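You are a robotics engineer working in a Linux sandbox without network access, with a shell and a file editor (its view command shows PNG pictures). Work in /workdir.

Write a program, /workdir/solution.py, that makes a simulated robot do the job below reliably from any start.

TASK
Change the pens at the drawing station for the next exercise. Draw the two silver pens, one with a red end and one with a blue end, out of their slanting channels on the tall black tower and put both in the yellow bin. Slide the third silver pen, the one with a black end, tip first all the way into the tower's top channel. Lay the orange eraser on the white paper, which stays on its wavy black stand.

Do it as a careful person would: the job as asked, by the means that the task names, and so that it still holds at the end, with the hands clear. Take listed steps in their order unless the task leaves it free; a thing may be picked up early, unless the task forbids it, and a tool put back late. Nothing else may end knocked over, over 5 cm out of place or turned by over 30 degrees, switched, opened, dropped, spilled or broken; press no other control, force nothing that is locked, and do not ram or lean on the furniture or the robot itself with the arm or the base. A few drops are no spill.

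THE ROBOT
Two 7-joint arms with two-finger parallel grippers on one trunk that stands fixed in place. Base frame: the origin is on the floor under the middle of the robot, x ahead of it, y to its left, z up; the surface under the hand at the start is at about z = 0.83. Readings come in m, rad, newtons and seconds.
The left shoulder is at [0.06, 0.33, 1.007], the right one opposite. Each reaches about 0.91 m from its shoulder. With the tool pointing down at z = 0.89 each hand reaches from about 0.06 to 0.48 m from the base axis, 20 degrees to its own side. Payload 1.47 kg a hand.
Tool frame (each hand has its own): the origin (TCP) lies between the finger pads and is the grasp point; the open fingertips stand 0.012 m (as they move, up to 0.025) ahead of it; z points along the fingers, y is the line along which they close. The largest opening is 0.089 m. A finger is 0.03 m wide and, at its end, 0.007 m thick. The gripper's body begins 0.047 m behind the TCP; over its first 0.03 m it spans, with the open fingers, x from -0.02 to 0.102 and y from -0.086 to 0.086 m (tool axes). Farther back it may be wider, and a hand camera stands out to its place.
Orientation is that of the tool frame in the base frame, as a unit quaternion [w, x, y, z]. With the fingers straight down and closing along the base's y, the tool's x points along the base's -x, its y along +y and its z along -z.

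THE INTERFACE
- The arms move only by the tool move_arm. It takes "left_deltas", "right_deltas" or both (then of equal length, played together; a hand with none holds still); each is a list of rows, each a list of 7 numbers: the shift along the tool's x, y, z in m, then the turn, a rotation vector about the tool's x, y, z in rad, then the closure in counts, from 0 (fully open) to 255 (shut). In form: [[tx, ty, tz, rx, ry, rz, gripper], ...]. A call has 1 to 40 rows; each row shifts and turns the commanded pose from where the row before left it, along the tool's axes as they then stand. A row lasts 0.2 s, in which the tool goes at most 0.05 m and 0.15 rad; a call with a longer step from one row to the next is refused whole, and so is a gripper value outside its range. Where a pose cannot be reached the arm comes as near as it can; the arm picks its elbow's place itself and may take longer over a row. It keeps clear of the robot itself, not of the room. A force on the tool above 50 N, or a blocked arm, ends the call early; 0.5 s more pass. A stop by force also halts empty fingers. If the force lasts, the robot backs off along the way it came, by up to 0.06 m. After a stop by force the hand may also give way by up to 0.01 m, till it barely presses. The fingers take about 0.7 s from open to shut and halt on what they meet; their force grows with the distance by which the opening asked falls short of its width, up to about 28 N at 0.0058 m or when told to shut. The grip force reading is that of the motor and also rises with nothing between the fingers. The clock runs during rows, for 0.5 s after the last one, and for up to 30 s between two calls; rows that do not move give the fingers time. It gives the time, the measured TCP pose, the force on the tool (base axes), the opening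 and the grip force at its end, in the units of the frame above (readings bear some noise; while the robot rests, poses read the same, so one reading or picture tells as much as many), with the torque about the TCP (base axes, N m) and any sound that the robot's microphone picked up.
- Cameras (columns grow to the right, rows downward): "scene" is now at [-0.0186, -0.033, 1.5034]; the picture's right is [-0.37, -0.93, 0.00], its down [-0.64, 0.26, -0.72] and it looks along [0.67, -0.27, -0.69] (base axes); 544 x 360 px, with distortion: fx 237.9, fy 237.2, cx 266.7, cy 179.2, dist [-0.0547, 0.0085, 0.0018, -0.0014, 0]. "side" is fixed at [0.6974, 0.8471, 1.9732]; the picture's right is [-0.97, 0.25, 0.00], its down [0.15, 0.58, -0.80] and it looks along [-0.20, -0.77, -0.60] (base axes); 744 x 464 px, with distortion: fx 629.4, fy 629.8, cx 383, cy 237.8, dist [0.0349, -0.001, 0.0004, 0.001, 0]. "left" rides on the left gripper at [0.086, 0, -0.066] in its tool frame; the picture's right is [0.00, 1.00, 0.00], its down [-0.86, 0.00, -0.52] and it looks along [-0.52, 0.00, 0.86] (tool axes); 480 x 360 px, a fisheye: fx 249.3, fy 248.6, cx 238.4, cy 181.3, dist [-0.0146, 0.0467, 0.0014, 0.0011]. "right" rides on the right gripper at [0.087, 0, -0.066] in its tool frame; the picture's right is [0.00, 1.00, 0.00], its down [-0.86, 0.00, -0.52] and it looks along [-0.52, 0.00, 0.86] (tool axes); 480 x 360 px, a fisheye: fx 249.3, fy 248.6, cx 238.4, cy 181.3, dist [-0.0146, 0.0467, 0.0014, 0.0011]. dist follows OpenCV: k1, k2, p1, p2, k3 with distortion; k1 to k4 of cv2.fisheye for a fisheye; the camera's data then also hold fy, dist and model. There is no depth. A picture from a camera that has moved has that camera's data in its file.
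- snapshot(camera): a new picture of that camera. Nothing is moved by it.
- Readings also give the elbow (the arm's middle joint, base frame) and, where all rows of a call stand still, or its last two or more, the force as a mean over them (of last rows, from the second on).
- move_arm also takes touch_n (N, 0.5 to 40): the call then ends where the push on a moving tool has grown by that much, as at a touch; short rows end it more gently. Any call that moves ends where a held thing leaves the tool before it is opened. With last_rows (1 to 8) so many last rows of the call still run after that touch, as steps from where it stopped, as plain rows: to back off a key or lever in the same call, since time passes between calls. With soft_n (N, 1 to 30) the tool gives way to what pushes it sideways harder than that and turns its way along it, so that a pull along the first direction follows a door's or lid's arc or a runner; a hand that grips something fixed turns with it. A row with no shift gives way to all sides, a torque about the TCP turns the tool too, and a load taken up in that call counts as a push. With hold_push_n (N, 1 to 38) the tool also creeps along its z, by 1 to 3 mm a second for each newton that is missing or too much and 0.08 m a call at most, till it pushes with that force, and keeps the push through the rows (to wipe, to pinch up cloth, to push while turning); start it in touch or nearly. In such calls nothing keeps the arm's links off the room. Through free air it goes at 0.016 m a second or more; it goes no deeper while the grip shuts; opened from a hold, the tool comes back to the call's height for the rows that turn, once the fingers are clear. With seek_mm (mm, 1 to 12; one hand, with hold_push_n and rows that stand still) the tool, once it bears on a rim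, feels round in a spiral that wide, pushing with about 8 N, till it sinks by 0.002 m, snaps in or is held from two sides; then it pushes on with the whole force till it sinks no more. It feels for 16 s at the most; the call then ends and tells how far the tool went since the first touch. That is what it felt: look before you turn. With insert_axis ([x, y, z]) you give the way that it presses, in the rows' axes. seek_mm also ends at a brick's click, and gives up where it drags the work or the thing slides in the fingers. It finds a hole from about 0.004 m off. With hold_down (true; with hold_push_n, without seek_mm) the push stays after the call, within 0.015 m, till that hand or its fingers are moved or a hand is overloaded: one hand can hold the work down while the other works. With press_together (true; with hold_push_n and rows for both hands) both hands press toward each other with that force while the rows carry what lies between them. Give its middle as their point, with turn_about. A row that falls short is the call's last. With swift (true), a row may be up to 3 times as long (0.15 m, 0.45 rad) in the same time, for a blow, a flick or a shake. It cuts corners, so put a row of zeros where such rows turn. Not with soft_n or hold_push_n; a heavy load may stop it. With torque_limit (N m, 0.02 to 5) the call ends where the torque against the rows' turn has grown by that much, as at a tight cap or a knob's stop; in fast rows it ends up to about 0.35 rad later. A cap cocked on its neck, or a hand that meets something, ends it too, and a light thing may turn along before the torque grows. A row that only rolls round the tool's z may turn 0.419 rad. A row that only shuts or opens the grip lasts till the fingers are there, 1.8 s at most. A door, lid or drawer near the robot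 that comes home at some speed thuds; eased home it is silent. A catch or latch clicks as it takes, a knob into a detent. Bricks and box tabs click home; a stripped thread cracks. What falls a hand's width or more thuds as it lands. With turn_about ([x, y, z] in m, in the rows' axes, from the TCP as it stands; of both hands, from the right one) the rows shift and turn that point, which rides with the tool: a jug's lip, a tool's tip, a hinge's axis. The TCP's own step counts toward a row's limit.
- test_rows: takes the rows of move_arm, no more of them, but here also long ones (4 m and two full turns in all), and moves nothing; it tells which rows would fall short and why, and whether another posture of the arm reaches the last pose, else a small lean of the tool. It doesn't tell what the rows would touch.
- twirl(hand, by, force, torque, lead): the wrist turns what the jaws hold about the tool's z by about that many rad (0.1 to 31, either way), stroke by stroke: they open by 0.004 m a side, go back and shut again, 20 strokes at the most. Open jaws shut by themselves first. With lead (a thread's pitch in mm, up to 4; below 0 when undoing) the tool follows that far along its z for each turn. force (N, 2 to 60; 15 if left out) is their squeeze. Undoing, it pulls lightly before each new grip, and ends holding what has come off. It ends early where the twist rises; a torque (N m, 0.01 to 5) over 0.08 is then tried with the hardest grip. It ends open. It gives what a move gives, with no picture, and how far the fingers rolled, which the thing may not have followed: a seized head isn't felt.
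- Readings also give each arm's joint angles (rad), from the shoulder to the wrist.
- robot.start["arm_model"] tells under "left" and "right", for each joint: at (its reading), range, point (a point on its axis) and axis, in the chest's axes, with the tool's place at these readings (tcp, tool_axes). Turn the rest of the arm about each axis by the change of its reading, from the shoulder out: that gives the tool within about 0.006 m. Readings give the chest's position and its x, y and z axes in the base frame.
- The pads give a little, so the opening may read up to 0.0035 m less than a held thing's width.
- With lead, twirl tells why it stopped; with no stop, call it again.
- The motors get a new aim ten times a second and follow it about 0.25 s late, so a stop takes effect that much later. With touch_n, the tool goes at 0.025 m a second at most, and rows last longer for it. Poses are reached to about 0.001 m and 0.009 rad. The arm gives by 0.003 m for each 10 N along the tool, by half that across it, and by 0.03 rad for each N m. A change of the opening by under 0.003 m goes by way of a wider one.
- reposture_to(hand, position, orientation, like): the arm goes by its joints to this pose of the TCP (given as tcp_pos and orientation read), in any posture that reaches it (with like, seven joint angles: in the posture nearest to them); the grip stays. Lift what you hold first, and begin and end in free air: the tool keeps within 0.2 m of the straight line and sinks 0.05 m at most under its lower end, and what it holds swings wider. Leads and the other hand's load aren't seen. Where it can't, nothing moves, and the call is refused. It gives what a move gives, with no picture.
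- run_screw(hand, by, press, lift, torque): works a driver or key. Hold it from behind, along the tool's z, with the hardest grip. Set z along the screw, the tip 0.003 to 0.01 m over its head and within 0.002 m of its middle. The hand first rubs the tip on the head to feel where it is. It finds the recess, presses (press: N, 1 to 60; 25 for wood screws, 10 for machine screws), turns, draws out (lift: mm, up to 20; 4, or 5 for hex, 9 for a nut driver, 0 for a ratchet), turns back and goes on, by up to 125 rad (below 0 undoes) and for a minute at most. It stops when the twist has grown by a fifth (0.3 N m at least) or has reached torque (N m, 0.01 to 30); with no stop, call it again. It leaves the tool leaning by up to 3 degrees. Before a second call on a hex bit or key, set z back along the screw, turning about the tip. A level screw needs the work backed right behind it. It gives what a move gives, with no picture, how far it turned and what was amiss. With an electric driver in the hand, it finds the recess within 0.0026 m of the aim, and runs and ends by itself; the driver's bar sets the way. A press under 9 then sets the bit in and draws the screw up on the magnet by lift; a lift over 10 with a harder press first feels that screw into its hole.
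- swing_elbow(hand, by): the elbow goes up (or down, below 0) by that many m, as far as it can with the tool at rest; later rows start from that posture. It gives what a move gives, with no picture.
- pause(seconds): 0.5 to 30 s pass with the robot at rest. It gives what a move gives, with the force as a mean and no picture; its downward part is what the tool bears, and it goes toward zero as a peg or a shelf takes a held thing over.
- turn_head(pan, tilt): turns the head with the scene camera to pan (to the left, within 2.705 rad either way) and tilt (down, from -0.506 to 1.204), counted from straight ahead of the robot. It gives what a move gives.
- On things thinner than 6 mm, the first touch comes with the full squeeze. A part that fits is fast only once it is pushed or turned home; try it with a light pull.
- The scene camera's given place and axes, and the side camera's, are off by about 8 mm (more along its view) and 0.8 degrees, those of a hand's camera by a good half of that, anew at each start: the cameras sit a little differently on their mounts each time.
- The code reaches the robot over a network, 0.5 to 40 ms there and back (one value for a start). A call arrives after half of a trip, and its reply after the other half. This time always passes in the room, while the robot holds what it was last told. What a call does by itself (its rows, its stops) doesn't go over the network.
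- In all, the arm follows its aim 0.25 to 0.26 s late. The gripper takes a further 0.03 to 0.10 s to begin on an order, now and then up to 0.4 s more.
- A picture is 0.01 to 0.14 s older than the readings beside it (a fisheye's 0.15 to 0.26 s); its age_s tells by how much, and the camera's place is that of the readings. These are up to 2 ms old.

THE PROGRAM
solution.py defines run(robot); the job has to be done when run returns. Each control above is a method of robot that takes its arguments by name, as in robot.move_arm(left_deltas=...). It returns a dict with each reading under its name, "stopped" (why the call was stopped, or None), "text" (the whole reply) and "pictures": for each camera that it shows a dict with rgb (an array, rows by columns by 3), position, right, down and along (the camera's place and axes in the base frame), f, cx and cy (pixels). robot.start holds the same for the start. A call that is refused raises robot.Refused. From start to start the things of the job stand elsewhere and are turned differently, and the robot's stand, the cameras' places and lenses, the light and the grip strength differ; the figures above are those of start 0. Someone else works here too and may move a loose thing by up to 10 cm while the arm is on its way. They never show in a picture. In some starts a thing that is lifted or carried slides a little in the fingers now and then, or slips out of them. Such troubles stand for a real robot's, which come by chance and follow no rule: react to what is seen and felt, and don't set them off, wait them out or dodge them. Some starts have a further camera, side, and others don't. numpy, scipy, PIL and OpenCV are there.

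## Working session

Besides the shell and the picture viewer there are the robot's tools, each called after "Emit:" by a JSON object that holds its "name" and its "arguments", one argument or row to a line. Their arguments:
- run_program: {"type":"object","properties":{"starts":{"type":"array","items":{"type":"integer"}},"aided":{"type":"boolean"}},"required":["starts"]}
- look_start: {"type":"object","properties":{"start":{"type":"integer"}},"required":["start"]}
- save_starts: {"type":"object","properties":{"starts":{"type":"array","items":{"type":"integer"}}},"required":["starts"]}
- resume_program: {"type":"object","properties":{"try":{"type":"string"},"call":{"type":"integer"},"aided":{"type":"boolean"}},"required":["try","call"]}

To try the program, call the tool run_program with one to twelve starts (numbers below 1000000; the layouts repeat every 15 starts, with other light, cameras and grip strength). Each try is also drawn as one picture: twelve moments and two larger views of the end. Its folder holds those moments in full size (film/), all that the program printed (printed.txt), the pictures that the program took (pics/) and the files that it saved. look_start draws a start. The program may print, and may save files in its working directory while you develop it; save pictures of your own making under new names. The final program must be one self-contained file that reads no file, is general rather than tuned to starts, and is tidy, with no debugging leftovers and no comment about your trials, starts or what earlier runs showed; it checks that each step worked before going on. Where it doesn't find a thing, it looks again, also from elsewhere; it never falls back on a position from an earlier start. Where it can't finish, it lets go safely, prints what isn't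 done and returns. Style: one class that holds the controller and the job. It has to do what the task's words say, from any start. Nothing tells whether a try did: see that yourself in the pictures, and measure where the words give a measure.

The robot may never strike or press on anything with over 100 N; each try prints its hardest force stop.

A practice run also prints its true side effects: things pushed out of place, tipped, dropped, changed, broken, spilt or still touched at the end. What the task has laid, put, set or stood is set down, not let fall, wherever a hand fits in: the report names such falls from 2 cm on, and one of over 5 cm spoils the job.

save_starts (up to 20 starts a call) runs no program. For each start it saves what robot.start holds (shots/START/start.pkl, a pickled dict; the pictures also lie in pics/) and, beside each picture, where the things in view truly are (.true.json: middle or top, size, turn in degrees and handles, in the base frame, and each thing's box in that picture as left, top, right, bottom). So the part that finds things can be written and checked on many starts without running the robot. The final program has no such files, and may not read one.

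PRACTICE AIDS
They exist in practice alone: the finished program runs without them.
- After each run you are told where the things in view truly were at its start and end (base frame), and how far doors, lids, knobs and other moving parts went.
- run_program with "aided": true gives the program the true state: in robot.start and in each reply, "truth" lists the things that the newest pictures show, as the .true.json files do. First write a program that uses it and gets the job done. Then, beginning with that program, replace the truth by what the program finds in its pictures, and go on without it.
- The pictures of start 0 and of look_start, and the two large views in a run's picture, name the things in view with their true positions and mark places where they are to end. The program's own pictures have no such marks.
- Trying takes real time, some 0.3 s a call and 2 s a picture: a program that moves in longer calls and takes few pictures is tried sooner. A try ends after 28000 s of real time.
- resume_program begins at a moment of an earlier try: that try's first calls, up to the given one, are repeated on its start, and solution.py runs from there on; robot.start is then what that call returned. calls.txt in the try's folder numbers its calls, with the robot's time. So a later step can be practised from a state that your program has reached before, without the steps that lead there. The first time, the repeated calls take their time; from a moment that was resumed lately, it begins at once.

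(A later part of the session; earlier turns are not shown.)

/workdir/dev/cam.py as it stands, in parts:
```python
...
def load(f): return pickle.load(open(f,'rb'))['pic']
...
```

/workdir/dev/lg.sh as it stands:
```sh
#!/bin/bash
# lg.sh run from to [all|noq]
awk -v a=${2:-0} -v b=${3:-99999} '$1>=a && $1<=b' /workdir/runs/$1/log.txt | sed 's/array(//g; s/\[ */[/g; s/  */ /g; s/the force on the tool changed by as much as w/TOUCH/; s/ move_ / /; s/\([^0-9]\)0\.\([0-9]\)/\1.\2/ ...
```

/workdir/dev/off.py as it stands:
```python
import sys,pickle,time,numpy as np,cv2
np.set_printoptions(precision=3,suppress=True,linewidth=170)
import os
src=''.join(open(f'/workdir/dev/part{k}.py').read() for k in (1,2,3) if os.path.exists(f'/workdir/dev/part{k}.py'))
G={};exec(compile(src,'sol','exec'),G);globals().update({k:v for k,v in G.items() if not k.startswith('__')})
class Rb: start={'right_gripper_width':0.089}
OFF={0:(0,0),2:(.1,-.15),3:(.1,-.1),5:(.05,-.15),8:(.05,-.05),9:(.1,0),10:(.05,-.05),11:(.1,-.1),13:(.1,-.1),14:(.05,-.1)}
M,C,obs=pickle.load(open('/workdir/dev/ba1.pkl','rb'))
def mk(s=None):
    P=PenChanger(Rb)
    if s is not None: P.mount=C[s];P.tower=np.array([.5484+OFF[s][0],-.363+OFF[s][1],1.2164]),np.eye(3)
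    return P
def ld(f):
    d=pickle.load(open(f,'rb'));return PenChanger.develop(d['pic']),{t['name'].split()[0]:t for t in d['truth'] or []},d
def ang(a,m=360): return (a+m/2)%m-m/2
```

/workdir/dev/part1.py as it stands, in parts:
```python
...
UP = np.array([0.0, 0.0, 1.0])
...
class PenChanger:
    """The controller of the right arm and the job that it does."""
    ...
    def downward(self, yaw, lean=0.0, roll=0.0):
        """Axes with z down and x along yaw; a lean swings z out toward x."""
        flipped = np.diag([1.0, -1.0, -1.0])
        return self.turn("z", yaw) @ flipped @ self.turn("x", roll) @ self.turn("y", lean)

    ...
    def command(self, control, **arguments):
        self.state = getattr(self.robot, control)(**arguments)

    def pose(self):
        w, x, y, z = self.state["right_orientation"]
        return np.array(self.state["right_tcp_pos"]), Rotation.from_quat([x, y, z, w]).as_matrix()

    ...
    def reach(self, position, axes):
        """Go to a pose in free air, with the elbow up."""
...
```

```bash
cd /workdir/dev; ./lg.sh 011_start3 0 400 all | cut -c1-170 | grep -v -E 'LOOK|RET fit' | sed 's/ F \[[^]]*\]//' | head -150
```

```text
5.2 find_tower>reach [.33 -.3 1.353] q [.1 -.2 -0. 1. -0. 2.3 .1] w .0887 
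8.0 find_tower>reach [.361 -.302 1.298] q [-0. -1. .3 2.3 -.3 1.1 .6] w .0887 
9.1 find_tower>reach>raise_elbow swing [.361 -.301 1.298] q [.3 -1. .1 2.2 -.6 1.2 .9] w .0887 
12.2 find_tower>measure_tower>reach [.535 -.447 1.199] q [.4 -.6 -.5 2.3 -.8 .5 .6] w .0887 
15.1 find_tower>measure_tower>reach [.588 -.37 1.175] q [.1 -.3 .1 2.1 -1.2 .9 1.5] w .0887 
21.8 find_tower>measure_tower>reach [.618 -.38 1.208] q [.4 .5 -0. 1.4 -1.4 1.9 -.1] w .0887 
22.6 measure_tower>reach>raise_elbow swing [.618 -.38 1.208] q [.4 .5 -0. 1.4 -1.4 1.9 -.1] w .0887 
23.6 RET measure_tower True
23.6 RET find_tower None
23.6 TOWER [647.5 -462.5 1216.5] -.22 [-2.939 1.076 .289 6.071 -1.737 -7.208]
27.6 look_at>travel>reach [.529 -.159 1.243] q [.3 -.3 .1 1.9 -.2 1. .3] w .0887 
28.7 SPOT paper ([.722, -.115, .97 ]), 4) ([.713, -.11, .969], None)
28.7 SPOT black pen ([.451, -.211, .839]), 89) ([.45, -.212, .839], 90.0)
28.7 SPOT eraser ([.446, -.07 , .836]), 6) ([.434, -.072, .836], -174.0)
33.0 look_at>travel>reach [.408 -.482 1.139] q [.1 -.6 -.4 2.2 -.2 1.2 -0. ] w .0887 
34.0 SPOT bin ([.528, -.461, .83 ]), -106) ([.53, -.462, .892], -16.0)
34.0 RET survey None
36.0 look_at>travel>reach [.471 -.454 1.137] q [.2 -.4 -.4 2.1 -.2 1.2 -0. ] w .0887 
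37.0 SPOT bin ([.529, -.463, .83 ]), -106) ([.53, -.462, .892], -16.0)
38.8 clear_pen>draw_out>grip [.471 -.454 1.136] q [.2 -.5 -.4 2.1 -.2 1.2 -0. ] w .0336 
42.5 draw_out>travel>reach [.47 -.452 1.139] q [.2 -0. .1 2.2 -1.4 1.9 .2] w .0336 
44.1 draw_out>travel>reach [.642 -.395 1.218] q [.3 .5 .1 1.3 -1.5 1.9 -.1] w .0336 
44.9 travel>reach>raise_elbow swing [.643 -.395 1.218] q [.3 .5 .1 1.3 -1.5 1.9 -.1] w .0336 
47.9 clear_pen>draw_out [.644 -.456 1.221] q [.2 .4 0. 1.4 -1.5 1.8 -.1] w .0336 
48.6 clear_pen>draw_out [.647 -.455 1.218] q [.2 .5 0. 1.4 -1.5 1.8 -.1] w .0336 
49.7 clear_pen>draw_out>grip [.647 -.455 1.218] q [.2 .5 0. 1.4 -1.5 1.8 -.1] w .0203 
50.9 clear_pen>draw_out [.632 -.454 1.224] q [.2 .4 0. 1.4 -1.5 1.8 -.1] w .0203 
54.0 clear_pen>draw_out [.475 -.455 1.284] q [.2 -.1 .1 1.9 -1.5 1.9 -.1] w .0203 
54.0 PLAN None 1.0 [.494 -.526 .861] z [-.2 .057 -.978] yaw 74 room .0089
58.5 put_in_bin>travel>reach [.495 -.527 1.08 ] q [.2 .2 -.8 1.5 .1 1.7 -1.8] w .0203 
59.6 SPOT bin ([.532, -.464, .83 ]), -107) ([.53, -.462, .892], -16.0)
61.1 clear_pen>put_in_bin>set_down [.494 -.526 1.081] q [.3 .2 -.8 1.5 .1 1.7 -1.8] w .0203 
62.8 clear_pen>put_in_bin>set_down [.495 -.528 .972] q [.3 .2 -.7 1.8 .1 1.4 -1.8] w .0203 
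67.9 clear_pen>put_in_bin>set_down [.493 -.525 .861] q [.3 .4 -.7 1.9 .2 1.1 -1.9] w .0203 
68.9 put_in_bin>set_down>grip [.494 -.526 .861] q [.2 .4 -.7 1.9 .2 1.1 -1.9] w .0323 
70.2 clear_pen>put_in_bin>set_down [.493 -.525 .889] q [.3 .3 -.7 1.9 .2 1.2 -1.9] w .0329 
72.4 clear_pen>put_in_bin>set_down [.493 -.524 1.076] q [.3 .2 -.8 1.5 .1 1.7 -1.8] w .0329 
72.4 RET set_down True
75.5 look_at>travel>reach [.468 -.456 1.137] q [.2 -.5 -.4 2.1 -.2 1.2 -0. ] w .0329 
76.5 SPOT bin ([.525, -.463, .83 ]), -107) ([.527, -.462, .892], -17.0)
76.5 RET is_seen_in_bin True
76.5 RET clear_pen None
78.0 look_at>travel>reach [.466 -.455 1.14 ] q [.2 -.5 -.4 2.1 -.2 1.2 -0. ] w .0329 
79.0 SPOT bin ([.526, -.462, .83 ]), -106) ([.527, -.462, .892], -17.0)
81.0 clear_pen>draw_out>grip [.466 -.455 1.14 ] q [.2 -.5 -.4 2.1 -.2 1.2 -0. ] w .0338 
85.3 draw_out>travel>reach [.466 -.455 1.142] q [.2 -.1 .1 2.2 -1.4 1.8 .3] w .0338 
86.9 draw_out>travel>reach [.645 -.396 1.154] q [.3 .6 .1 1.4 -1.5 1.9 .1] w .0338 
87.7 travel>reach>raise_elbow swing [.645 -.396 1.154] q [.3 .6 .1 1.4 -1.5 1.9 .1] w .0338 
91.4 clear_pen>draw_out [.643 -.456 1.153] q [.2 .5 .1 1.5 -1.5 1.8 .1] w .0338 
92.1 clear_pen>draw_out [.645 -.455 1.153] q [.2 .5 .1 1.5 -1.5 1.8 .1] w .0338 
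93.1 clear_pen>draw_out>grip [.645 -.455 1.153] q [.2 .5 .1 1.5 -1.5 1.8 .1] w .0201 
94.1 clear_pen>draw_out [.632 -.455 1.157] q [.2 .4 .1 1.5 -1.5 1.8 .1] w .0201 
97.1 clear_pen>draw_out [.469 -.454 1.204] q [.2 -.1 .1 2.1 -1.4 1.9 .2] w .0201 
97.1 PLAN None .99 [.521 -.534 .861] z [.199 -.059 -.978] yaw 74 room .0089
101.3 put_in_bin>travel>reach [.468 -.455 1.204] q [.6 -.4 -.7 1.7 -.3 1.5 -1.4] w .0201 
102.7 put_in_bin>travel>reach [.521 -.537 1.083] q [.7 -.2 -1. 1.9 -.1 1.2 -1.6] w .0201 
103.7 SPOT bin ([.526, -.458, .83 ]), 73) ([.527, -.462, .892], -17.0)
105.7 look_at>travel>reach [.467 -.448 1.135] q [.6 -.5 -.7 1.9 -.3 1.4 -1.3] w .0201 
109.1 look_at>travel>reach [.466 -.448 1.141] q [.3 -.5 -.4 2.1 -.2 1.2 0. ] w .0201 
110.1 SPOT bin ([.526, -.462, .83 ]), -107) ([.527, -.462, .892], -17.0)
110.1 PLAN None .99 [.52 -.534 .861] z [.199 -.06 -.978] yaw 73 room .0089
114.3 put_in_bin>travel>reach [.466 -.447 1.141] q [.6 -.5 -.7 1.9 -.3 1.4 -1.3] w .0201 
115.4 put_in_bin>travel>reach [.519 -.538 1.079] q [.7 -.2 -1. 1.9 -.2 1.2 -1.6] w .0201 
116.5 SPOT bin ([.524, -.465, .83 ]), -106) ([.527, -.462, .892], -17.0)
118.2 clear_pen>put_in_bin>set_down [.521 -.534 1.081] q [.7 -.2 -1. 1.9 -.2 1.2 -1.6] w .0201 
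119.9 clear_pen>put_in_bin>set_down [.519 -.532 .972] q [.7 -.1 -1.1 2.1 -.1 .8 -1.6] w .0201 
125.2 clear_pen>put_in_bin>set_down [.52 -.535 .862] q [.6 .3 -1. 2.3 .4 .6 -2. ] w .0201 stopped in row 3 (right hand): the force on t 
126.0 clear_pen>put_in_bin>set_down [.521 -.533 .862] q [.6 .3 -1. 2.3 .4 .6 -2. ] w .0201 
126.9 put_in_bin>set_down>grip [.521 -.533 .863] q [.6 .3 -1. 2.3 .4 .6 -2. ] w .0318 
128.3 clear_pen>put_in_bin>set_down [.522 -.533 .892] q [.6 .2 -1.1 2.2 .3 .6 -1.9] w .0318 
130.4 clear_pen>put_in_bin>set_down [.52 -.532 1.081] q [.7 -.2 -1. 1.9 -.2 1.2 -1.6] w .0318 
130.4 RET set_down True
133.6 look_at>travel>reach [.464 -.456 1.14 ] q [.4 -.5 -.5 2.1 -.3 1.2 .1] w .0318 
134.6 SPOT bin ([.527, -.462, .83 ]), -106) ([.527, -.462, .892], -17.0)
134.6 RET is_seen_in_bin True
134.6 RET clear_pen None
136.4 load_pen>pick_up>grip [.465 -.456 1.14 ] q [.4 -.5 -.5 2.1 -.3 1.2 .1] w .0375 
136.4 PLAN black pen .4 [.45 -.253 .856] z [0. 0. -1.] yaw 89 room .0453
140.0 pick_up>travel>reach [.451 -.251 1.08 ] q [.9 -.3 -.6 2. -.2 1.4 -1.2] w .0375 
141.7 load_pen>pick_up [.451 -.253 .966] q [.9 -.3 -.6 2.3 -.2 1.1 -1.2] w .0375 
142.8 SPOT eraser False ([.434, -.072, .836], -174.0)
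142.8 SPOT black pen ([.45 , -.211, .839]), 89) ([.45, -.212, .839], 90.0)
142.8 PLAN black pen .4 [.45 -.252 .856] z [0. 0. -1.] yaw 89 room .0457
144.5 load_pen>pick_up [.451 -.253 .913] q [.9 -.2 -.7 2.4 -.2 .9 -1.2] w .0375 
147.4 load_pen>pick_up [.451 -.253 .856] q [.9 -.1 -.7 2.5 -.1 .7 -1.3] w .0375 
148.5 load_pen>pick_up>grip [.451 -.253 .856] q [.9 -.1 -.7 2.5 -.1 .7 -1.3] w .0162 
150.1 load_pen>pick_up>back_away [.449 -.25 .966] q [.9 -.3 -.6 2.3 -.2 1.1 -1.2] w .0162 
151.2 slide_in>travel>rise [.448 -.25 1.081] q [.9 -.3 -.6 2. -.2 1.4 -1.2] w .0162 
155.8 slide_in>travel>reach [.493 -.446 1.279] q [.4 -.1 -.1 1.9 -1.5 1.9 -.1] w .0157 
156.8 RET spot_pen_in_hand [.039 0. .015]
158.2 load_pen>slide_in [.543 -.447 1.261] q [.4 .1 -.1 1.7 -1.5 1.9 -.1] w .0157 
159.0 load_pen>slide_in>settle [.541 -.447 1.26 ] q [.4 .1 -.1 1.7 -1.5 1.9 -.1] w .0157 
159.7 load_pen>slide_in>settle [.541 -.447 1.26 ] q [.4 .1 -.1 1.7 -1.5 1.9 -.1] w .0157 
164.9 load_pen>slide_in [.647 -.448 1.218] q [.3 .5 -.1 1.3 -1.5 1.8 -.1] w .0157 
166.0 slide_in>leave_channel>grip [.647 -.448 1.218] q [.3 .5 -.1 1.3 -1.5 1.8 -.1] w .0395 
167.2 slide_in>leave_channel>back_away [.649 -.387 1.22 ] q [.4 .6 -.1 1.2 -1.5 1.9 -.2] w .0395 
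168.3 load_pen>push_home>grip [.649 -.386 1.219] q [.4 .6 -.1 1.2 -1.5 1.9 -.2] w .0072 
169.7 push_home>travel>reach [.528 -.405 1.247] q [.5 .1 -.1 1.8 -1.4 2. -.1] w .0072 
172.2 load_pen>push_home [.524 -.458 1.248] q [.4 0. -.1 1.8 -1.5 1.9 -.1] w .0072 
177.8 load_pen>push_home [.637 -.455 1.22 ] q [.3 .4 -.1 1.4 -1.5 1.8 -.1] w .0072 stopped in row 4 (right hand): the force on t 
178.7 load_pen>push_home [.624 -.455 1.224] q [.3 .4 -.1 1.5 -1.5 1.8 -.1] w .0072 
179.9 load_pen>push_home>back_away [.624 -.385 1.226] q [.4 .5 -.1 1.3 -1.4 1.9 -.1] w .0072 
179.9 RET push_home True
180.8 is_seen_home>travel>reach [.605 -.393 1.233] q [.4 .4 -.1 1.4 -1.4 1.9 -.1] w .0072 
181.6 travel>reach>raise_elbow swing [.605 -.393 1.232] q [.4 .4 -.1 1.4 -1.4 1.9 -.1] w .0072 
182.6 RET is_seen_home True
182.6 RET load_pen None
186.5 look_at>travel>reach [.568 -.138 1.243] q [.4 -.2 .1 1.7 -.2 1. .3] w .0072 
187.5 SPOT paper ([.719, -.115, .97 ]), 5) ([.713, -.11, .969], None)
187.5 PLAN paper 1.25 [.686 -.126 .994] z [.165 .054 -.985] yaw 18 room .0623
188.9 lay_eraser>pick_up>grip [.568 -.138 1.243] q [.4 -.2 0. 1.7 -.2 1. .3] w .044 
188.9 PLAN eraser .15 [.442 -.07 .858] z [.173 .019 -.985] yaw 6 room .0613
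190.6 pick_up>travel>reach [.423 -.075 1.077] q [.4 -.3 .2 2. -0. 1.2 .5] w .044 
192.4 lay_eraser>pick_up [.424 -.07 .966] q [.4 -.2 .2 2.3 -.1 .9 .6] w .044 
193.4 SPOT eraser ([.445, -.07 , .836]), 6) ([.434, -.072, .836], -174.0)
193.4 PLAN eraser .16 [.441 -.07 .858] z [.173 .017 -.985] yaw 6 room .0626
194.9 lay_eraser>pick_up [.43 -.07 .918] q [.4 -.1 .2 2.3 -.1 .8 .6] w .044 
197.9 lay_eraser>pick_up [.442 -.072 .858] q [.4 0. .2 2.4 -.2 .6 .7] w .044 
199.1 lay_eraser>pick_up>grip [.442 -.072 .858] q [.4 0. .2 2.4 -.2 .6 .7] w .0219 
200.6 lay_eraser>pick_up>back_away [.422 -.074 .968] q [.4 -.2 .2 2.3 -.1 .9 .6] w .0219 
200.6 PLAN paper .0 [.682 -.127 .996] z [.165 .054 -.985] yaw 18 room .065
201.8 lay_eraser>travel>rise [.421 -.072 1.08 ] q [.4 -.2 .2 2. -0. 1.2 .5] w .0219 
204.5 lay_eraser>travel>reach [.682 -.13 1.107] q [.3 .6 .1 .9 -0. 1.5 0. ] w .0219 
205.3 travel>reach>raise_elbow swing [.682 -.13 1.106] q [.3 .6 .1 .9 -0. 1.5 0. ] w .0219 
206.8 lay_eraser>set_down [.683 -.127 1.105] q [.3 .6 .1 .9 -.1 1.5 0. ] w .0219 
207.6 lay_eraser>set_down [.683 -.127 1.106] q [.3 .6 .1 .9 -.1 1.5 0. ] w .0219 
212.9 lay_eraser>set_down [.686 -.125 .996] q [.3 .5 .1 1.3 -0. 1.1 0. ] w .0219 stopped in row 4 (right hand): the force on t 
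213.6 lay_eraser>set_down [.686 -.125 .998] q [.3 .5 .1 1.3 -0. 1.1 0. ] w .0219 
214.6 lay_eraser>set_down>grip [.686 -.125 .998] q [.3 .5 .1 1.3 -0. 1.1 0. ] w .0339 
215.9 lay_eraser>set_down [.685 -.126 1.028] q [.3 .5 .1 1.2 -0. 1.2 0. ] w .0339 
217.2 lay_eraser>set_down [.683 -.127 1.107] q [.3 .6 .1 .9 -0. 1.5 0. ] w .0339 
217.2 RET set_down True
218.9 look_at>travel>reach [.564 -.138 1.244] q [.3 -.2 .1 1.7 -.2 1. .3] w .0339 
220.0 SPOT paper ([.72 , -.115, .97 ]), 4) ([.713, -.11, .969], None)
220.0 RET is_seen_on_paper True
220.0 RET lay_eraser None
```

```bash
cd /workdir/dev; cat ot8.py; echo ------; cat ot10.py; echo -----; cat kin.py; ./lg.sh 011_start5 0 30 all | sed 's/ F \[[^]]*\]//' | head -12; ls ../runs/016_*/v*.pkl | wc -l; python3 - <<'E'
import pickle
d=pickle.load(open('/workdir/runs/016_start1/v053.pkl','rb'))
for t in d['truth']: print(t)
E
```

```text
from off import *
import glob
for f in sorted(glob.glob('/workdir/runs/009_start0/v*.pkl'))[13:45]:
    v,T,d=ld(f)
    if not d['cargo']: continue
    P=mk();P.mount=d['mount'];P.tower=d['tower'];P.table=d['table'];P.cargo=d['cargo']
    t=time.time();r=P.spot_bin(v)
    print(f[-8:],r and ((r[0]-T['parts']['centre'])[:2]*1000,round(P.bearing(r[1][:,0]))),round(time.time()-t,1))
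------
from off import *
import glob
for run,k,rng in (('011_start9','black',(13,40)),('009_start0','red',(13,30))):
  S=[]
  for f in sorted(glob.glob(f'/workdir/runs/{run}/v*.pkl'))[rng[0]:rng[1]]:
    v,T,d=ld(f);P=mk();P.mount=d['mount'];P.table=d['table']
    if k not in T: continue
    c=np.array(T[k]['centre']);out=[]
    for h in (0.009,0.06):
        r=P.spot_pen(v,k+' pen',(np.r_[c[:2],P.table+h],P.downward(0)),0.2,2)
        if r:
            dot=r[0]+r[1]@PEN_DOT;con=max(c_ for p,c_ in P.head_dots(v,k+' pen',dot,0.015));sc=P.shaft_scores(v,dot,r[1],np.arange(-5,6,2.5))[0].max()*min(con,.7)**.5
            out.append(f"{dot[:2]} {P.bearing(r[1][:,0]):.0f} con {con:.2f} sc {sc:.1f}")
            if h<0.01: S.append((P.eye(v)[0],r))
        else: out.append('-')
    print(f[-8:],P.eye(v)[0],c,out)
-----
import numpy as np, pickle
from scipy.spatial.transform import Rotation as Rot
S=pickle.load(open('/workdir/shots/0/start.pkl','rb'))
CH=np.array([0,0,1.007])
def fk(hand,q,full=False):
    m=S['arm_model'][hand]
    R=np.eye(3);t=np.zeros(3);P=[];A=[]
    for i in range(7):
        a=np.array(m['axis'][i]);a/=np.linalg.norm(a);p=np.array(m['point'][i])
        P.append(R@p+t+CH);A.append(R@a)
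        Ri=Rot.from_rotvec(a*(q[i]-m['at'][i])).as_matrix()
        t=R@(p-Ri@p)+t;R=R@Ri
    pos=R@np.array(m['tcp'])+t+CH;Rt=R@np.array(m['tool_axes']).T
    return (pos,Rt,np.array(P),np.array(A)) if full else (pos,Rt)
def ik(hand,pos,R,q0,it=100):
    rng=np.array(S['arm_model'][hand]['range']);q=np.array(q0,float)
    for k in range(it):
        p,Rt,P,A=fk(hand,q,True)
        e=np.r_[pos-p,0.3*Rot.from_matrix(R@Rt.T).as_rotvec()]
        if np.linalg.norm(e)<2e-4: break
        J=np.vstack([np.cross(A,p-P).T,0.3*A.T])
        dq=J.T@np.linalg.solve(J@J.T+1e-3*np.eye(6),e)
        dq*=min(1,0.3/np.abs(dq).max())
        q=np.clip(q+dq,rng[:,0]+.02,rng[:,1]-.02)
    return q,np.linalg.norm(e)
def frame(z,x):
    z=np.array(z,float);z/=np.linalg.norm(z);x=np.array(x,float);x=x-z*(x@z);x/=np.linalg.norm(x)
    return np.c_[x,np.cross(z,x),z]
if __name__=='__main__':
    np.set_printoptions(precision=2,suppress=True,linewidth=150)
    rs=np.random.RandomState(0)
    for pos in [(0.55,-0.365,1.21),(0.38,-0.365,1.27),(0.65,-0.515,1.21)]:
      for th in [21,50]:
        for up in [-1,1]:
            t=np.radians(th);R=frame([np.cos(t),0,-np.sin(t)],[0,0,up])
            print(pos,th,'cam up' if up>0 else 'cam down')
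            q,e=ik('right',np.array(pos),R,S['arm_model']['right']['at']);print('   near',q,round(e,4),fk('right',q,True)[2][3])
            for k in range(3):
                q,e=ik('right',np.array(pos),R,rs.uniform(-2,2,7)*[1,.5,1,0,1,0,1]+[0,0,0,1,0,1,0])
                if e<1e-3: print('       ',q,fk('right',q,True)[2][3])
5.2 find_tower>reach [.329 -.3 1.353] q [-.2 -.2 .2 1. .1 2.4 .1] w .0889 
7.9 find_tower>reach [.36 -.3 1.3 ] q [-.4 -1.2 .4 2.3 .1 1. .3] w .0889 
9.4 find_tower>reach>raise_elbow swing [.361 -.3 1.299] q [.4 -1. .1 2.2 -.7 1.3 .9] w .0889 
10.4 LOOK v001 find_tower 
12.4 find_tower>measure_tower>reach [.493 -.49 1.196] q [.5 -.9 -.7 2.4 -1. .7 .6] w .0889 
14.2 measure_tower>reach>raise_elbow swing [.494 -.488 1.196] q [-.3 -.6 -0. 2.4 .1 .4 -.2] w .0889 
15.2 LOOK v002 measure_tower 
16.8 find_tower>measure_tower>reach [.537 -.417 1.175] q [-1.1 -.8 .8 2.4 -.1 .4 .7] w .0889 
18.4 measure_tower>reach>raise_elbow swing [.537 -.416 1.176] q [-.4 -.5 .3 2.3 -.9 .6 1.4] w .0889 
19.4 LOOK v003 measure_tower 
19.4 RET fit_tower .12039267750777329
19.4 RET fit_tower .4147826441426332
1001
{'name': 'red plotting pen', 'centre': [0.398, -0.454, 0.843], 'size': [0.02, 0.02, 0.165], 'yaw': 8.0, 'tilt': 89, 'foot_top_z': [0.831, 0.854]}
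{'name': 'parts bin', 'centre': [0.376, -0.479, 0.892], 'size': [0.15, 0.235, 0.125], 'yaw': 133.0, 'tilt': 0, 'foot_top_z': [0.83, 0.955], 'handles': [[0.46, -0.401, 0.895]]}
{'name': 'blue plotting pen', 'centre': [0.384, -0.484, 0.843], 'size': [0.02, 0.02, 0.165], 'yaw': -160.0, 'tilt': 89, 'foot_top_z': [0.832, 0.854]}
{'name': 'black plotting pen', 'centre': [0.403, -0.44, 0.853], 'size': [0.02, 0.02, 0.165], 'yaw': -81.0, 'tilt': 77, 'foot_top_z': [0.821, 0.886]}
{'name': 'top pen channel', 'top': [0.741, -0.413, 1.162], 'size': [0.02, 0.021], 'yaw': 0.0}
{'name': 'eraser', 'centre': [0.312, -0.216, 0.836], 'size': [0.062, 0.022, 0.012], 'yaw': -43.0, 'tilt': 0, 'foot_top_z': [0.83, 0.842]}
{'name': 'white paper', 'centre': [0.663, -0.06, 0.969], 'corners': [[0.546, 0.078, 0.958], [0.569, -0.213, 0.994], [0.779, -0.197, 0.994], [0.756, 0.095, 0.958]], 'top_z': 0.994}
{'name': 'aluminium cube', 'centre': [0.636, -0.452, 0.971], 'size': [0.025, 0.025, 0.025], 'yaw': 90.0, 'tilt': 0, 'foot_top_z': [0.958, 0.983]}
{'name': 'aluminium cube', 'centre': [0.439, 0.339, 0.85], 'size': [0.025, 0.025, 0.025], 'yaw': 89.0, 'tilt': 0, 'foot_top_z': [0.838, 0.863]}
{'name': 'aluminium cube', 'centre': [0.439, 0.297, 0.85], 'size': [0.025, 0.025, 0.025], 'yaw': 91.0, 'tilt': 0, 'foot_top_z': [0.838, 0.863]}
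{'name': 'aluminium cube', 'centre': [0.439, 0.255, 0.85], 'size': [0.025, 0.025, 0.025], 'yaw': 90.0, 'tilt': 0, 'foot_top_z': [0.838, 0.863]}
{'name': 'aluminium cube', 'centre': [0.481, 0.339, 0.85], 'size': [0.025, 0.025, 0.025], 'yaw': 89.0, 'tilt': 0, 'foot_top_z': [0.838, 0.863]}
{'name': 'aluminium cube', 'centre': [0.481, 0.297, 0.85], 'size': [0.025, 0.025, 0.025], 'yaw': 91.0, 'tilt': 0, 'foot_top_z': [0.838, 0.863]}
{'name': 'aluminium cube', 'centre': [0.481, 0.255, 0.85], 'size': [0.025, 0.025, 0.025], 'yaw': 89.0, 'tilt': 0, 'foot_top_z': [0.838, 0.863]}
{'name': 'silver cube tray', 'centre': [0.481, 0.297, 0.835], 'size': [0.136, 0.136, 0.011], 'yaw': 90.0, 'tilt': 0, 'foot_top_z': [0.83, 0.841]}
{'name': 'aluminium cube', 'centre': [0.523, 0.339, 0.85], 'size': [0.025, 0.025, 0.025], 'yaw': 91.0, 'tilt': 0, 'foot_top_z': [0.838, 0.863]}
```

```bash
cd /workdir/dev; cat > ot11.py <<'E'
from off import *
import glob,kin
from scipy.spatial.transform import Rotation as Rot
m=kin.S['arm_model']['right']
p,R,P,A=kin.fk('right',np.zeros(7),True);print(P,A,p,R)
rows=[]
for f in sorted(glob.glob('/workdir/runs/01[16]_*/v*.pkl')):
    d=pickle.load(open(f,'rb'))['read'];w,x,y,z=d['right_orientation'];R=Rot.from_quat([x,y,z,w]).as_matrix()
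    rows.append(np.r_[d['right_tcp_pos'],R[:,2],d['right_elbow'],d['right_joint angles']])
rows=np.array(rows);np.save('poses.npy',rows)
E
python3 ot11.py
```

```text
[[ 0.06  -0.33   1.007]
 [ 0.06  -0.33   1.007]
 [ 0.06  -0.33   1.3  ]
 [ 0.113 -0.33   1.3  ]
 [ 0.035 -0.33   1.642]
 [ 0.035 -0.33   1.642]
 [-0.041 -0.33   1.739]] [[ 0.  0.  1.]
 [ 0.  1.  0.]
 [-0. -0.  1.]
 [ 0.  1. -0.]
 [ 0. -0.  1.]
 [-0.  1.  0.]
 [-0. -0.  1.]] [-0.041 -0.33   1.889] [[-1.  0. -0.]
 [-0. -1. -0.]
 [-0. -0.  1.]]
```

```bash
cd /workdir/dev; cat > ot12.py <<'E'
import numpy as np
np.set_printoptions(precision=2,suppress=True,linewidth=170)
r=np.load('poses.npy');S=np.array([.06,-.33,1.007]);UP=np.array([0,0,1.])
p,z,e,q=r[:,:3],r[:,3:6],r[:,6:9],r[:,9:]
W=p-0.247*z-S;d=np.linalg.norm(W,axis=1);u=W/d[:,None]
# angle between the tool and the line shoulder->wrist, signed downward
ang=np.degrees(np.arccos((u*z).sum(1)))
ok=(np.abs(q[:,0])<2)&(np.abs(q[:,2])<1.8)&(np.abs(q[:,4])<2.3)&(q[:,5]>0)
print(ok.mean())
for lo,hi in ((-2,0),(0,.25),(.25,.4),(.4,.6),(.6,.9),(.9,1.3),(1.3,3)):
    m=(q[:,5]>lo)&(q[:,5]<=hi);print(lo,hi,m.sum(),'d',np.percentile(d[m],[0,10,50,90,100]),'ang',np.percentile(ang[m],[0,10,50,90,100]),'q4',np.percentile(q[m,3],[0,50,100]))
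m=(q[:,5]<.45)|(q[:,3]>2.9)
_,i=np.unique((r[m,:6]*30).round(),axis=0,return_index=True)
for a,b,c in list(zip(r[m][i],d[m][i],ang[m][i]))[::2]: print(a[:3],a[3:6],'e',a[6:9],'q',a[9:].round(1),round(b,2),round(c))
E
python3 ot12.py | cut -c1-170 | head -70
```

```text
0.7506516072980017
-2 0 39 d [0.23 0.25 0.33 0.54 0.54] ang [ 55.49  56.49  73.17 128.15 134.79] q4 [1.2  2.63 2.95]
0 0.25 25 d [0.22 0.23 0.32 0.4  0.43] ang [60.03 73.13 77.75 85.6  85.99] q4 [2.37 2.74 3.09]
0.25 0.4 26 d [0.23 0.24 0.37 0.44 0.45] ang [55.67 82.73 84.42 87.35 90.58] q4 [2.33 2.6  3.06]
0.4 0.6 62 d [0.21 0.33 0.41 0.45 0.49] ang [59.18 82.26 89.86 95.51 99.12] q4 [2.14 2.47 3.14]
0.6 0.9 146 d [0.2  0.33 0.37 0.46 0.54] ang [ 82.01  95.83 103.51 109.35 113.14] q4 [1.97 2.59 3.15]
0.9 1.3 562 d [0.19 0.34 0.46 0.55 0.64] ang [ 84.8  106.95 117.57 125.95 130.48] q4 [1.37 2.23 3.16]
1.3 3 291 d [0.27 0.33 0.44 0.57 0.66] ang [ 98.36 113.82 130.73 140.43 153.56] q4 [1.11 2.3  2.82]
[ 0.32 -0.43  0.96] [ 0.51 -0.21 -0.84] e [-0.19 -0.22  1.12] q [-0.4 -1.3  0.1  3.1  0.1  0.8 -0.3] 0.21 105
[ 0.34 -0.27  1.02] [ 0.77  0.04 -0.64] e [-0.16 -0.52  1.04] q [-2.5  1.6  2.8  3.1 -0.9  0.9  0.8] 0.2 101
[ 0.33 -0.24  1.06] [ 0.76  0.09 -0.64] e [-0.19 -0.46  1.08] q [ 0.5 -1.5  0.   3.  -0.4  0.8  0.5] 0.24 107
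[ 0.37 -0.49  1.06] [ 0.5  -0.11 -0.86] e [-0.04 -0.41  1.28] q [ 0.5 -0.6 -0.7  2.2  2.7 -0.9 -3. ] 0.35 110
[ 0.36 -0.27  1.01] [ 0.76  0.05 -0.64] e [-0.19 -0.46  1.1 ] q [ 0.4 -1.4 -0.3  3.1 -0.8  0.6  0.6] 0.2 95
[ 0.36 -0.23  1.01] [ 0.76  0.1  -0.64] e [-0.19 -0.42  1.14] q [ 0.3 -1.3  0.   3.1 -0.4  0.5  0.5] 0.21 93
[ 0.37 -0.08  1.06] [ 0.5   0.15 -0.86] e [ 0.06 -0.32  1.3 ] q [ 0.8 -0.2  0.1  2.   2.8 -0.9 -2.4] 0.39 105
[ 0.39 -0.58  1.05] [ 0.58 -0.16 -0.8 ] e [-0.03 -0.44  1.27] q [ 0.6 -0.6 -1.   2.1  2.6 -0.8 -3. ] 0.37 98
[ 0.41 -0.28  1.01] [ 0.76  0.05 -0.64] e [-0.15 -0.43  1.19] q [-2.8  1.1  2.8  3.  -0.9  0.4  0.7] 0.23 86
[ 0.39 -0.19  1.04] [ 0.83  0.13 -0.55] e [-0.14 -0.41  1.21] q [ 0.4 -1.  -0.   3.  -0.9  0.2  1. ] 0.24 82
[ 0.38 -0.14  0.99] [ 0.82  0.17 -0.54] e [-0.11 -0.38  1.25] q [ 0.3 -0.8  0.1  2.9 -1.5  0.1  1.7] 0.22 73
[ 0.38 -0.1   0.99] [ 0.81  0.2  -0.55] e [-0.07 -0.39  1.27] q [ 0.5 -0.7  0.1  2.8 -1.5  0.2  1.8] 0.25 73
[ 0.4  -0.08  0.99] [ 0.82  0.16 -0.55] e [ 0.01 -0.3   1.3 ] q [ 0.3 -0.2  0.9  2.6  1.6 -0.6 -0.8] 0.28 73
[ 0.43 -0.54  1.14] [ 0.18 -0.05 -0.98] e [ 0.14 -0.47  1.26] q [ 1.8 -0.5 -1.7  1.2  2.6 -1.6 -3. ] 0.54 125
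[ 0.43 -0.37  1.14] [ 0.02  0.   -1.  ] e [ 0.18 -0.37  1.28] q [ 2.6 -0.3 -2.5  1.3  3.  -1.7 -3.1] 0.53 135
[ 0.43 -0.18  0.99] [ 0.83  0.12 -0.55] e [-0.02 -0.35  1.29] q [ 0.5 -0.4  0.4  2.9  1.3 -0.5 -0.7] 0.23 68
[ 0.44 -0.17  1.03] [ 0.84  0.13 -0.53] e [-0.09 -0.33  1.26] q [ 0.1 -0.7  0.2  2.8 -1.2 -0.   1.3] 0.26 72
[ 0.43 -0.14  0.99] [ 0.82  0.16 -0.55] e [-0.03 -0.32  1.29] q [ 0.2 -0.4  0.7  2.8  1.3 -0.4 -0.7] 0.25 68
[ 0.42 -0.14  1.02] [ 0.7   0.14 -0.7 ] e [-0.07 -0.38  1.27] q [ 0.4 -0.7  0.1  2.8 -0.5  0.3  0.8] 0.31 86
[ 0.48 -0.34  1.03] [ 0.67 -0.   -0.74] e [-0.08 -0.37  1.27] q [ 0.2 -0.7 -0.3  2.8 -0.4  0.3  0.3] 0.33 88
[ 0.47 -0.3   1.01] [ 0.77  0.05 -0.64] e [-0.08 -0.34  1.27] q [ 0.1 -0.7  0.   2.9  0.1  0.  -0.1] 0.27 76
[ 0.47 -0.27  1.01] [ 0.76  0.05 -0.64] e [-0.05 -0.4   1.27] q [-2.7  0.6  2.8  2.8 -1.2  0.2  1. ] 0.28 76
[ 0.47 -0.21  0.98] [ 0.84  0.1  -0.53] e [-0.04 -0.25  1.28] q [-0.4 -0.6  0.7  2.9 -0.4 -0.4  0.7] 0.25 61
[ 0.46 -0.21  1.05] [ 0.78  0.09 -0.62] e [-0.09 -0.36  1.26] q [ 0.2 -0.7  0.1  2.8 -0.5  0.2  0.6] 0.3 82
[ 0.47 -0.18  1.03] [ 0.7   0.11 -0.71] e [-0.06 -0.36  1.28] q [ 0.3 -0.6  0.   2.7 -0.5  0.3  0.6] 0.33 83
[ 0.46 -0.16  1.06] [ 0.78  0.12 -0.61] e [-0.07 -0.37  1.27] q [ 0.3 -0.6  0.   2.7 -0.8  0.2  0.9] 0.32 80
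[ 0.49 -0.49  1.2 ] [ 0.79 -0.22 -0.57] e [-0.07 -0.29  1.27] q [-0.3 -0.6 -0.   2.4  0.1  0.4 -0.2] 0.42 87
[ 0.49 -0.25  1.03] [ 0.85  0.06 -0.53] e [-0.05 -0.28  1.28] q [-0.3 -0.6  0.2  2.8 -1.1 -0.2  1.1] 0.28 68
[ 0.51 -0.25  1.06] [ 0.79  0.06 -0.61] e [-0.05 -0.32  1.28] q [-0.  -0.6  0.2  2.7 -0.1  0.1  0.2] 0.33 76
[ 0.49 -0.21  1.03] [ 0.84  0.09 -0.53] e [-0.05 -0.27  1.28] q [-0.3 -0.6  0.4  2.8 -1.  -0.2  1.1] 0.29 67
[ 0.51 -0.21  1.06] [ 0.78  0.09 -0.62] e [-0.   -0.45  1.27] q [-2.3  0.6  2.5  2.6 -1.3  0.4  1.2] 0.34 76
[ 0.49 -0.16  1.01] [ 0.78  0.12 -0.62] e [-0.03 -0.29  1.28] q [-0.2 -0.5  0.5  2.8 -0.3 -0.1  0.6] 0.32 70
[ 0.52 -0.48  1.2 ] [ 0.79 -0.22 -0.57] e [-0.06 -0.34  1.28] q [-0.  -0.6 -0.3  2.4 -0.3  0.4  0.1] 0.43 85
[ 0.55 -0.45  1.2 ] [ 0.79 -0.21 -0.58] e [-0.03 -0.33  1.29] q [-0.1 -0.5 -0.1  2.3 -0.2  0.4  0.2] 0.45 83
[ 0.53 -0.41  1.04] [ 0.67 -0.01 -0.74] e [-0.02 -0.44  1.27] q [-2.5  0.6  2.3  2.5 -0.7  0.4  0.3] 0.38 83
[ 0.54 -0.25  1.01] [ 0.78  0.06 -0.62] e [ 0.02 -0.3   1.3 ] q [-0.3 -0.3  0.3  2.7 -0.8 -0.2  0.8] 0.33 66
[ 0.55 -0.25  1.09] [ 0.68  0.05 -0.73] e [-0.01 -0.3   1.3 ] q [-0.2 -0.4  0.3  2.4  0.2  0.4 -0. ] 0.42 85
[ 0.52 -0.2   0.99] [ 0.84  0.09 -0.53] e [ 0.04 -0.4   1.3 ] q [-2.3  0.4  2.5  2.5 -2.1  0.3  2. ] 0.29 56
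[ 0.54 -0.19  1.15] [ 0.76  0.09 -0.64] e [-0.03 -0.31  1.29] q [-0.  -0.5  0.3  2.4 -0.   0.4  0.2] 0.44 85
[ 0.53 -0.15  1.06] [ 0.78  0.11 -0.62] e [ 0.   -0.32  1.3 ] q [ 0.1 -0.4  0.2  2.5 -0.7  0.1  0.8] 0.38 73
[ 0.57 -0.24  1.03] [ 0.68  0.05 -0.73] e [ 0.03 -0.3   1.3 ] q [-0.3 -0.3  0.5  2.5  0.2  0.2 -0. ] 0.41 78
[ 0.57 -0.19  1.12] [ 0.74  0.09 -0.67] e [ 0.02 -0.38  1.3 ] q [ 0.7 -0.4 -0.3  2.3 -0.6  0.4  0.6] 0.45 82
```

```bash
cd /workdir/dev; python3 - <<'E'
import re,glob,numpy as np
for d in sorted(glob.glob('/workdir/runs/01[16]_*'))+sorted(glob.glob('/workdir/runs/008_*')):
    prev=None;n=0
    for l in open(d+'/log.txt'):
        m=re.search(r' q \[([^\]]*)\]',l)
        if not m: continue
        q=np.array(m.group(1).split(),float);tw=abs(q[0])>2 or abs(q[2])>1.8 or abs(q[4])>2.3 or q[5]<0.1
        if tw and prev and not prev[0] and n<2:
            n+=1;print(d[-11:]);print('   ',re.sub(r' F .*','',prev[1]).strip());print('   ',re.sub(r' F .*','',l).strip())
        prev=(tw,l)
E
```

```text
/011_start5
    154.2   load_pen>push_home>grip move_ [ 0.6   -0.44   1.219] q [-0.6  0.5  1.2  1.6 -1.9  2.2 -0.1]
    155.7   push_home>travel>reach move_ [ 0.477 -0.455  1.246] q [-1.5  0.3  2.   2.  -1.7  2.2 -0. ]
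/011_start5
    166.6   is_seen_home>travel>reach move_ [ 0.555 -0.444  1.233] q [-0.8  0.4  1.3  1.8 -1.8  2.2 -0.1]
    171.4   look_at>travel>reach move_ [ 0.514 -0.187  1.242] q [-1.2  1.   2.4  1.8 -1.2  1.6  0.9]
/016_start1
    620.0   pick_up>line_up>grip move_ [ 0.262 -0.195  1.139] q [ 0.9 -1.  -0.1  2.4 -0.3  1.5  0.6]
    624.4   line_up>travel>reach move_ [ 0.384 -0.241  1.082] q [ 2.1 -1.2 -1.1  1.7 -0.5  2.1 -1.4]
/016_start1
    697.1   pick_up>line_up>drag_clear move_ [ 0.585 -0.307  0.964] q [ 1.6 -0.5 -1.6  2.2  0.   0.7 -2.7]
    702.0   pick_up>line_up>drag_clear move_ [ 0.618 -0.252  0.87 ] q [ 2.1 -0.6 -2.   2.1 -0.1  0.4 -2.7]
016_start12
    228.5   look_at>travel>rise move_ [ 0.372 -0.122  1.08 ] q [ 0.4 -0.8  0.2  2.5  0.   0.8  0.3]
    230.1   look_at>travel>reach move_ [ 0.429 -0.183  0.99 ] q [-0.1 -0.7  0.5  3.1 -0.1 -0.2  0.5]
016_start12
    357.3   look_at>travel>rise move_ [ 0.466 -0.177  1.081] q [ 0.4 -0.7 -0.   2.6 -0.4  0.4  0.6]
    358.8   look_at>travel>reach move_ [ 0.542 -0.246  1.005] q [-0.3 -0.3  0.3  2.7 -0.8 -0.2  0.8]
/016_start4
    269.6   look_at>travel>rise move_ [ 0.323 -0.077  1.081] q [ 0.6 -0.8  0.2  2.5 -0.1  0.9  0.5]
    271.2   look_at>travel>reach move_ [ 0.384 -0.142  0.987] q [ 0.1 -0.9  0.5  3.1 -0.3 -0.1  0.8]
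/016_start4
    283.3   look_at>travel>rise move_ [ 0.478 -0.342  1.081] q [ 0.2 -0.7 -0.3  2.6 -0.4  0.5  0.2]
    285.6   look_at>travel>reach move_ [ 0.474 -0.206  0.985] q [-0.4 -0.6  0.7  2.9 -0.4 -0.4  0.7]
/016_start6
    281.3   line_up>travel>reach move_ [ 0.433 -0.366  1.081] q [-1.9 -0.9  1.5  1.6  0.1  2.   2.1]
    282.7   travel>reach>raise_elbow swing [ 0.433 -0.366  1.081] q [-2.1 -0.3  2.2  1.6 -0.3  2.   2.5]
/016_start6
    1514.8   look_at>travel>rise move_ [ 0.521 -0.341  1.082] q [ 0.4 -0.6 -0.5  2.5 -0.5  0.5  0.4]
    1516.7   look_at>travel>reach move_ [ 0.428 -0.142  0.987] q [-0.2 -0.7  0.6  2.9 -0.7 -0.2  1.1]
/016_start7
    360.6   confirm_pen>travel>rise move_ [ 0.407 -0.276  1.082] q [ 0.  -1.1  0.2  2.9  0.1  0.5  0. ]
    361.7   confirm_pen>travel>reach move_ [ 0.473 -0.301  1.011] q [ 0.1 -0.7  0.   2.9  0.1  0.  -0.1]
/016_start7
    375.0   look_at>travel>rise move_ [ 0.368 -0.237  1.081] q [ 0.6 -1.  -0.1  2.7 -0.4  1.   0.5]
    376.9   look_at>travel>reach move_ [ 0.527 -0.206  0.986] q [-0.8 -0.5  1.   2.8 -0.5 -0.5  0.8]
```

```bash
cd /workdir/dev; cp part1.py part2.py part3.py bak/; cat > t4.py <<'E'

def run(robot):
    P = PenChanger(robot)
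    def show(tag): print(tag, round(P.state['t'],1), P.pose()[0].round(3), np.round(P.state['right_joint angles'],1), P.state['stopped'], P.state['text'][:0])
    def rp(tag, pos, axes, like):
        x,y,z,w = Rotation.from_matrix(axes).as_quat()
        try:
            P.command('reposture_to', hand='right', position=list(map(float,pos)), orientation=[float(w),float(x),float(y),float(z)], like=like); show(tag)
        except robot.Refused as e: print(tag,'REFUSED',str(e)[:300])
    U=[0.2,-0.5,0,1.8,0,1.6,0]
    A=(np.array([0.30,-0.30,1.15]),P.downward(0,20)); B=(np.array([0.30,-0.30,1.25]),P.downward(0,0))
    P.reach(np.array([0.33,-0.3,1.3]),P.downward(0)); P.reach(*A); show('A')
    rp('flipA',*A,[0.2,-0.6,0,2.2,2.9,-1.0,-2.9])
    rp('backA',*A,U)
    rp('flipA',*A,[0.2,-0.6,0,2.2,2.9,-1.0,-2.9])
    rp('backB',*B,U)
    rp('mirrorB',*B,[-2.9,0.5,2.9,1.8,0,1.6,0])
    rp('backB',*B,U)
    rp('bothA',*A,[-2.9,0.6,2.9,2.2,2.9,-1.0,-2.9])
    rp('backB',*B,U)
    print(P.state['text'])
E
python3 - <<'E'
s=open('/workdir/dev/part1.py').read()+open('/workdir/dev/t4.py').read()
open('/workdir/solution.py','w').write(s)
E
```

```text
(no output)
```

Emit:
{"name": "run_program", "arguments": {
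  "starts": [0],
  "aided": true
}}

```text
start 0: the program ran to its end; ended at 48 s after 11 calls; force stops 0; side effects: none; picture: runs/017_start0/film.png
truly, at the start (base frame, m): red plotting pen middle [0.625, -0.365, 1.187], turned -29.0 degrees; parts bin middle [0.296, -0.487, 0.892], turned 87.0 degrees; blue plotting pen middle [0.627, -0.362, 1.129], turned 35.0 degrees; black plotting pen middle [0.35, -0.112, 0.839], turned 90.0 degrees; top pen channel top [0.691, -0.363, 1.162], turned 0.0 degrees; eraser middle [0.279, 0.008, 0.836], turned 97.0 degrees; white paper middle [0.613, -0.01, 0.969]; aluminium cube middle [0.389, 0.347, 0.85], turned 91.0 degrees; aluminium cube middle [0.389, 0.305, 0.85], turned 90.0 degrees; aluminium cube middle [0.389, 0.389, 0.85], turned 89.0 degrees; aluminium cube middle [0.431, 0.347, 0.85], turned 91.0 degrees; aluminium cube middle [0.431, 0.305, 0.85], turned 89.0 degrees; aluminium cube middle [0.431, 0.389, 0.85], turned 89.0 degrees; aluminium cube middle [0.473, 0.347, 0.85], turned 90.0 degrees; aluminium cube middle [0.473, 0.305, 0.85], turned 89.0 degrees; silver cube tray middle [0.431, 0.347, 0.835], turned 90.0 degrees
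truly, at the end (base frame, m): red plotting pen middle [0.625, -0.365, 1.187], turned -29.0 degrees; parts bin middle [0.296, -0.487, 0.892], turned 87.0 degrees; blue plotting pen middle [0.627, -0.362, 1.129], turned 35.0 degrees; black plotting pen middle [0.35, -0.112, 0.839], turned 90.0 degrees; top pen channel top [0.691, -0.363, 1.162], turned 0.0 degrees; eraser middle [0.279, 0.008, 0.836], turned 97.0 degrees; white paper middle [0.613, -0.01, 0.969]; aluminium cube middle [0.586, -0.402, 0.971], turned 90.0 degrees; aluminium cube middle [0.389, 0.347, 0.85], turned 91.0 degrees; aluminium cube middle [0.389, 0.305, 0.85], turned 90.0 degrees; aluminium cube middle [0.389, 0.389, 0.85], turned 89.0 degrees; aluminium cube middle [0.431, 0.347, 0.85], turned 91.0 degrees; aluminium cube middle [0.431, 0.305, 0.85], turned 89.0 degrees; aluminium cube middle [0.431, 0.389, 0.85], turned 89.0 degrees; aluminium cube middle [0.473, 0.347, 0.85], turned 90.0 degrees; aluminium cube middle [0.473, 0.305, 0.85], turned 89.0 degrees
truly, parts that move: reference pin slides from 0 (shut) to 35 (open) mm: 0 at the start, 0 to 0 on the way, 0 at the end
A 7.3 [ 0.3   -0.303  1.15 ] [ 0.1 -1.   0.   2.4 -0.   1.5  0.1] None 
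flipA 12.7 [ 0.3  -0.3   1.15] [ 0.4 -0.5 -0.1  2.   3.  -1.4 -2.8] None 
backA 17.6 [ 0.3  -0.3   1.15] [ 0.5 -1.1 -0.1  2.4 -0.3  1.5  0.4] None 
flipA 22.9 [ 0.3  -0.3   1.15] [ 0.4 -0.5 -0.1  2.   3.  -1.4 -2.8] None 
backB 29.1 [ 0.3  -0.3   1.25] [ 0.1 -0.6 -0.   1.7 -0.   2.   0.1] None 
mirrorB 33.5 [ 0.3  -0.3   1.25] [-2.7  0.6  3.   1.7 -0.1  2.   0.3] None 
backB 37.8 [ 0.3  -0.3   1.25] [ 0.1 -0.6 -0.   1.7 -0.   2.   0.1] None 
bothA 47.6 [ 0.3  -0.3   1.15] [-2.6  0.5  3.   2.   2.9 -1.4 -2.7] None 
backB REFUSED it found no way there; nothing moved
t: 47.6
left_tcp_pos: [0.327, 0.3301, 1.2296]
left_orientation: [0.001, 0.0, 1.0, 0.0]
left_wrist_force: [-0.9, 0.3, -0.1]
left_wrist_torque: [0.01, 0.02, 0.0]
left_gripper_width: 0.0891
left_finger_force: 0.1
left_joint angles: [1.642, -0.955, -0.564, 1.681, -0.592, 2.241, -2.244]
left_elbow: [0.1044, 0.5396, 1.2174]
right_tcp_pos: [0.3002, -0.3003, 1.1501]
right_orientation: [0.001, 0.985, -0.002, 0.174]
right_wrist_force: [-0.7, -0.3, -0.2]
right_wrist_torque: [-0.04, 0.0, -0.02]
right_gripper_width: 0.0888
right_finger_force: 0.0
right_joint angles: [-2.557, 0.539, 2.964, 1.972, 2.904, -1.382, -2.714]
right_elbow: [-0.021, -0.3985, 1.2869]
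chest position: [0.0001, -0.0001, 1.0071]
chest axes: [[1.0, 0.0, 0.0], [0.0, 1.0, 0.0], [0.0, 0.0, 1.0]]
head pan, tilt: [-0.377, 0.766]
```

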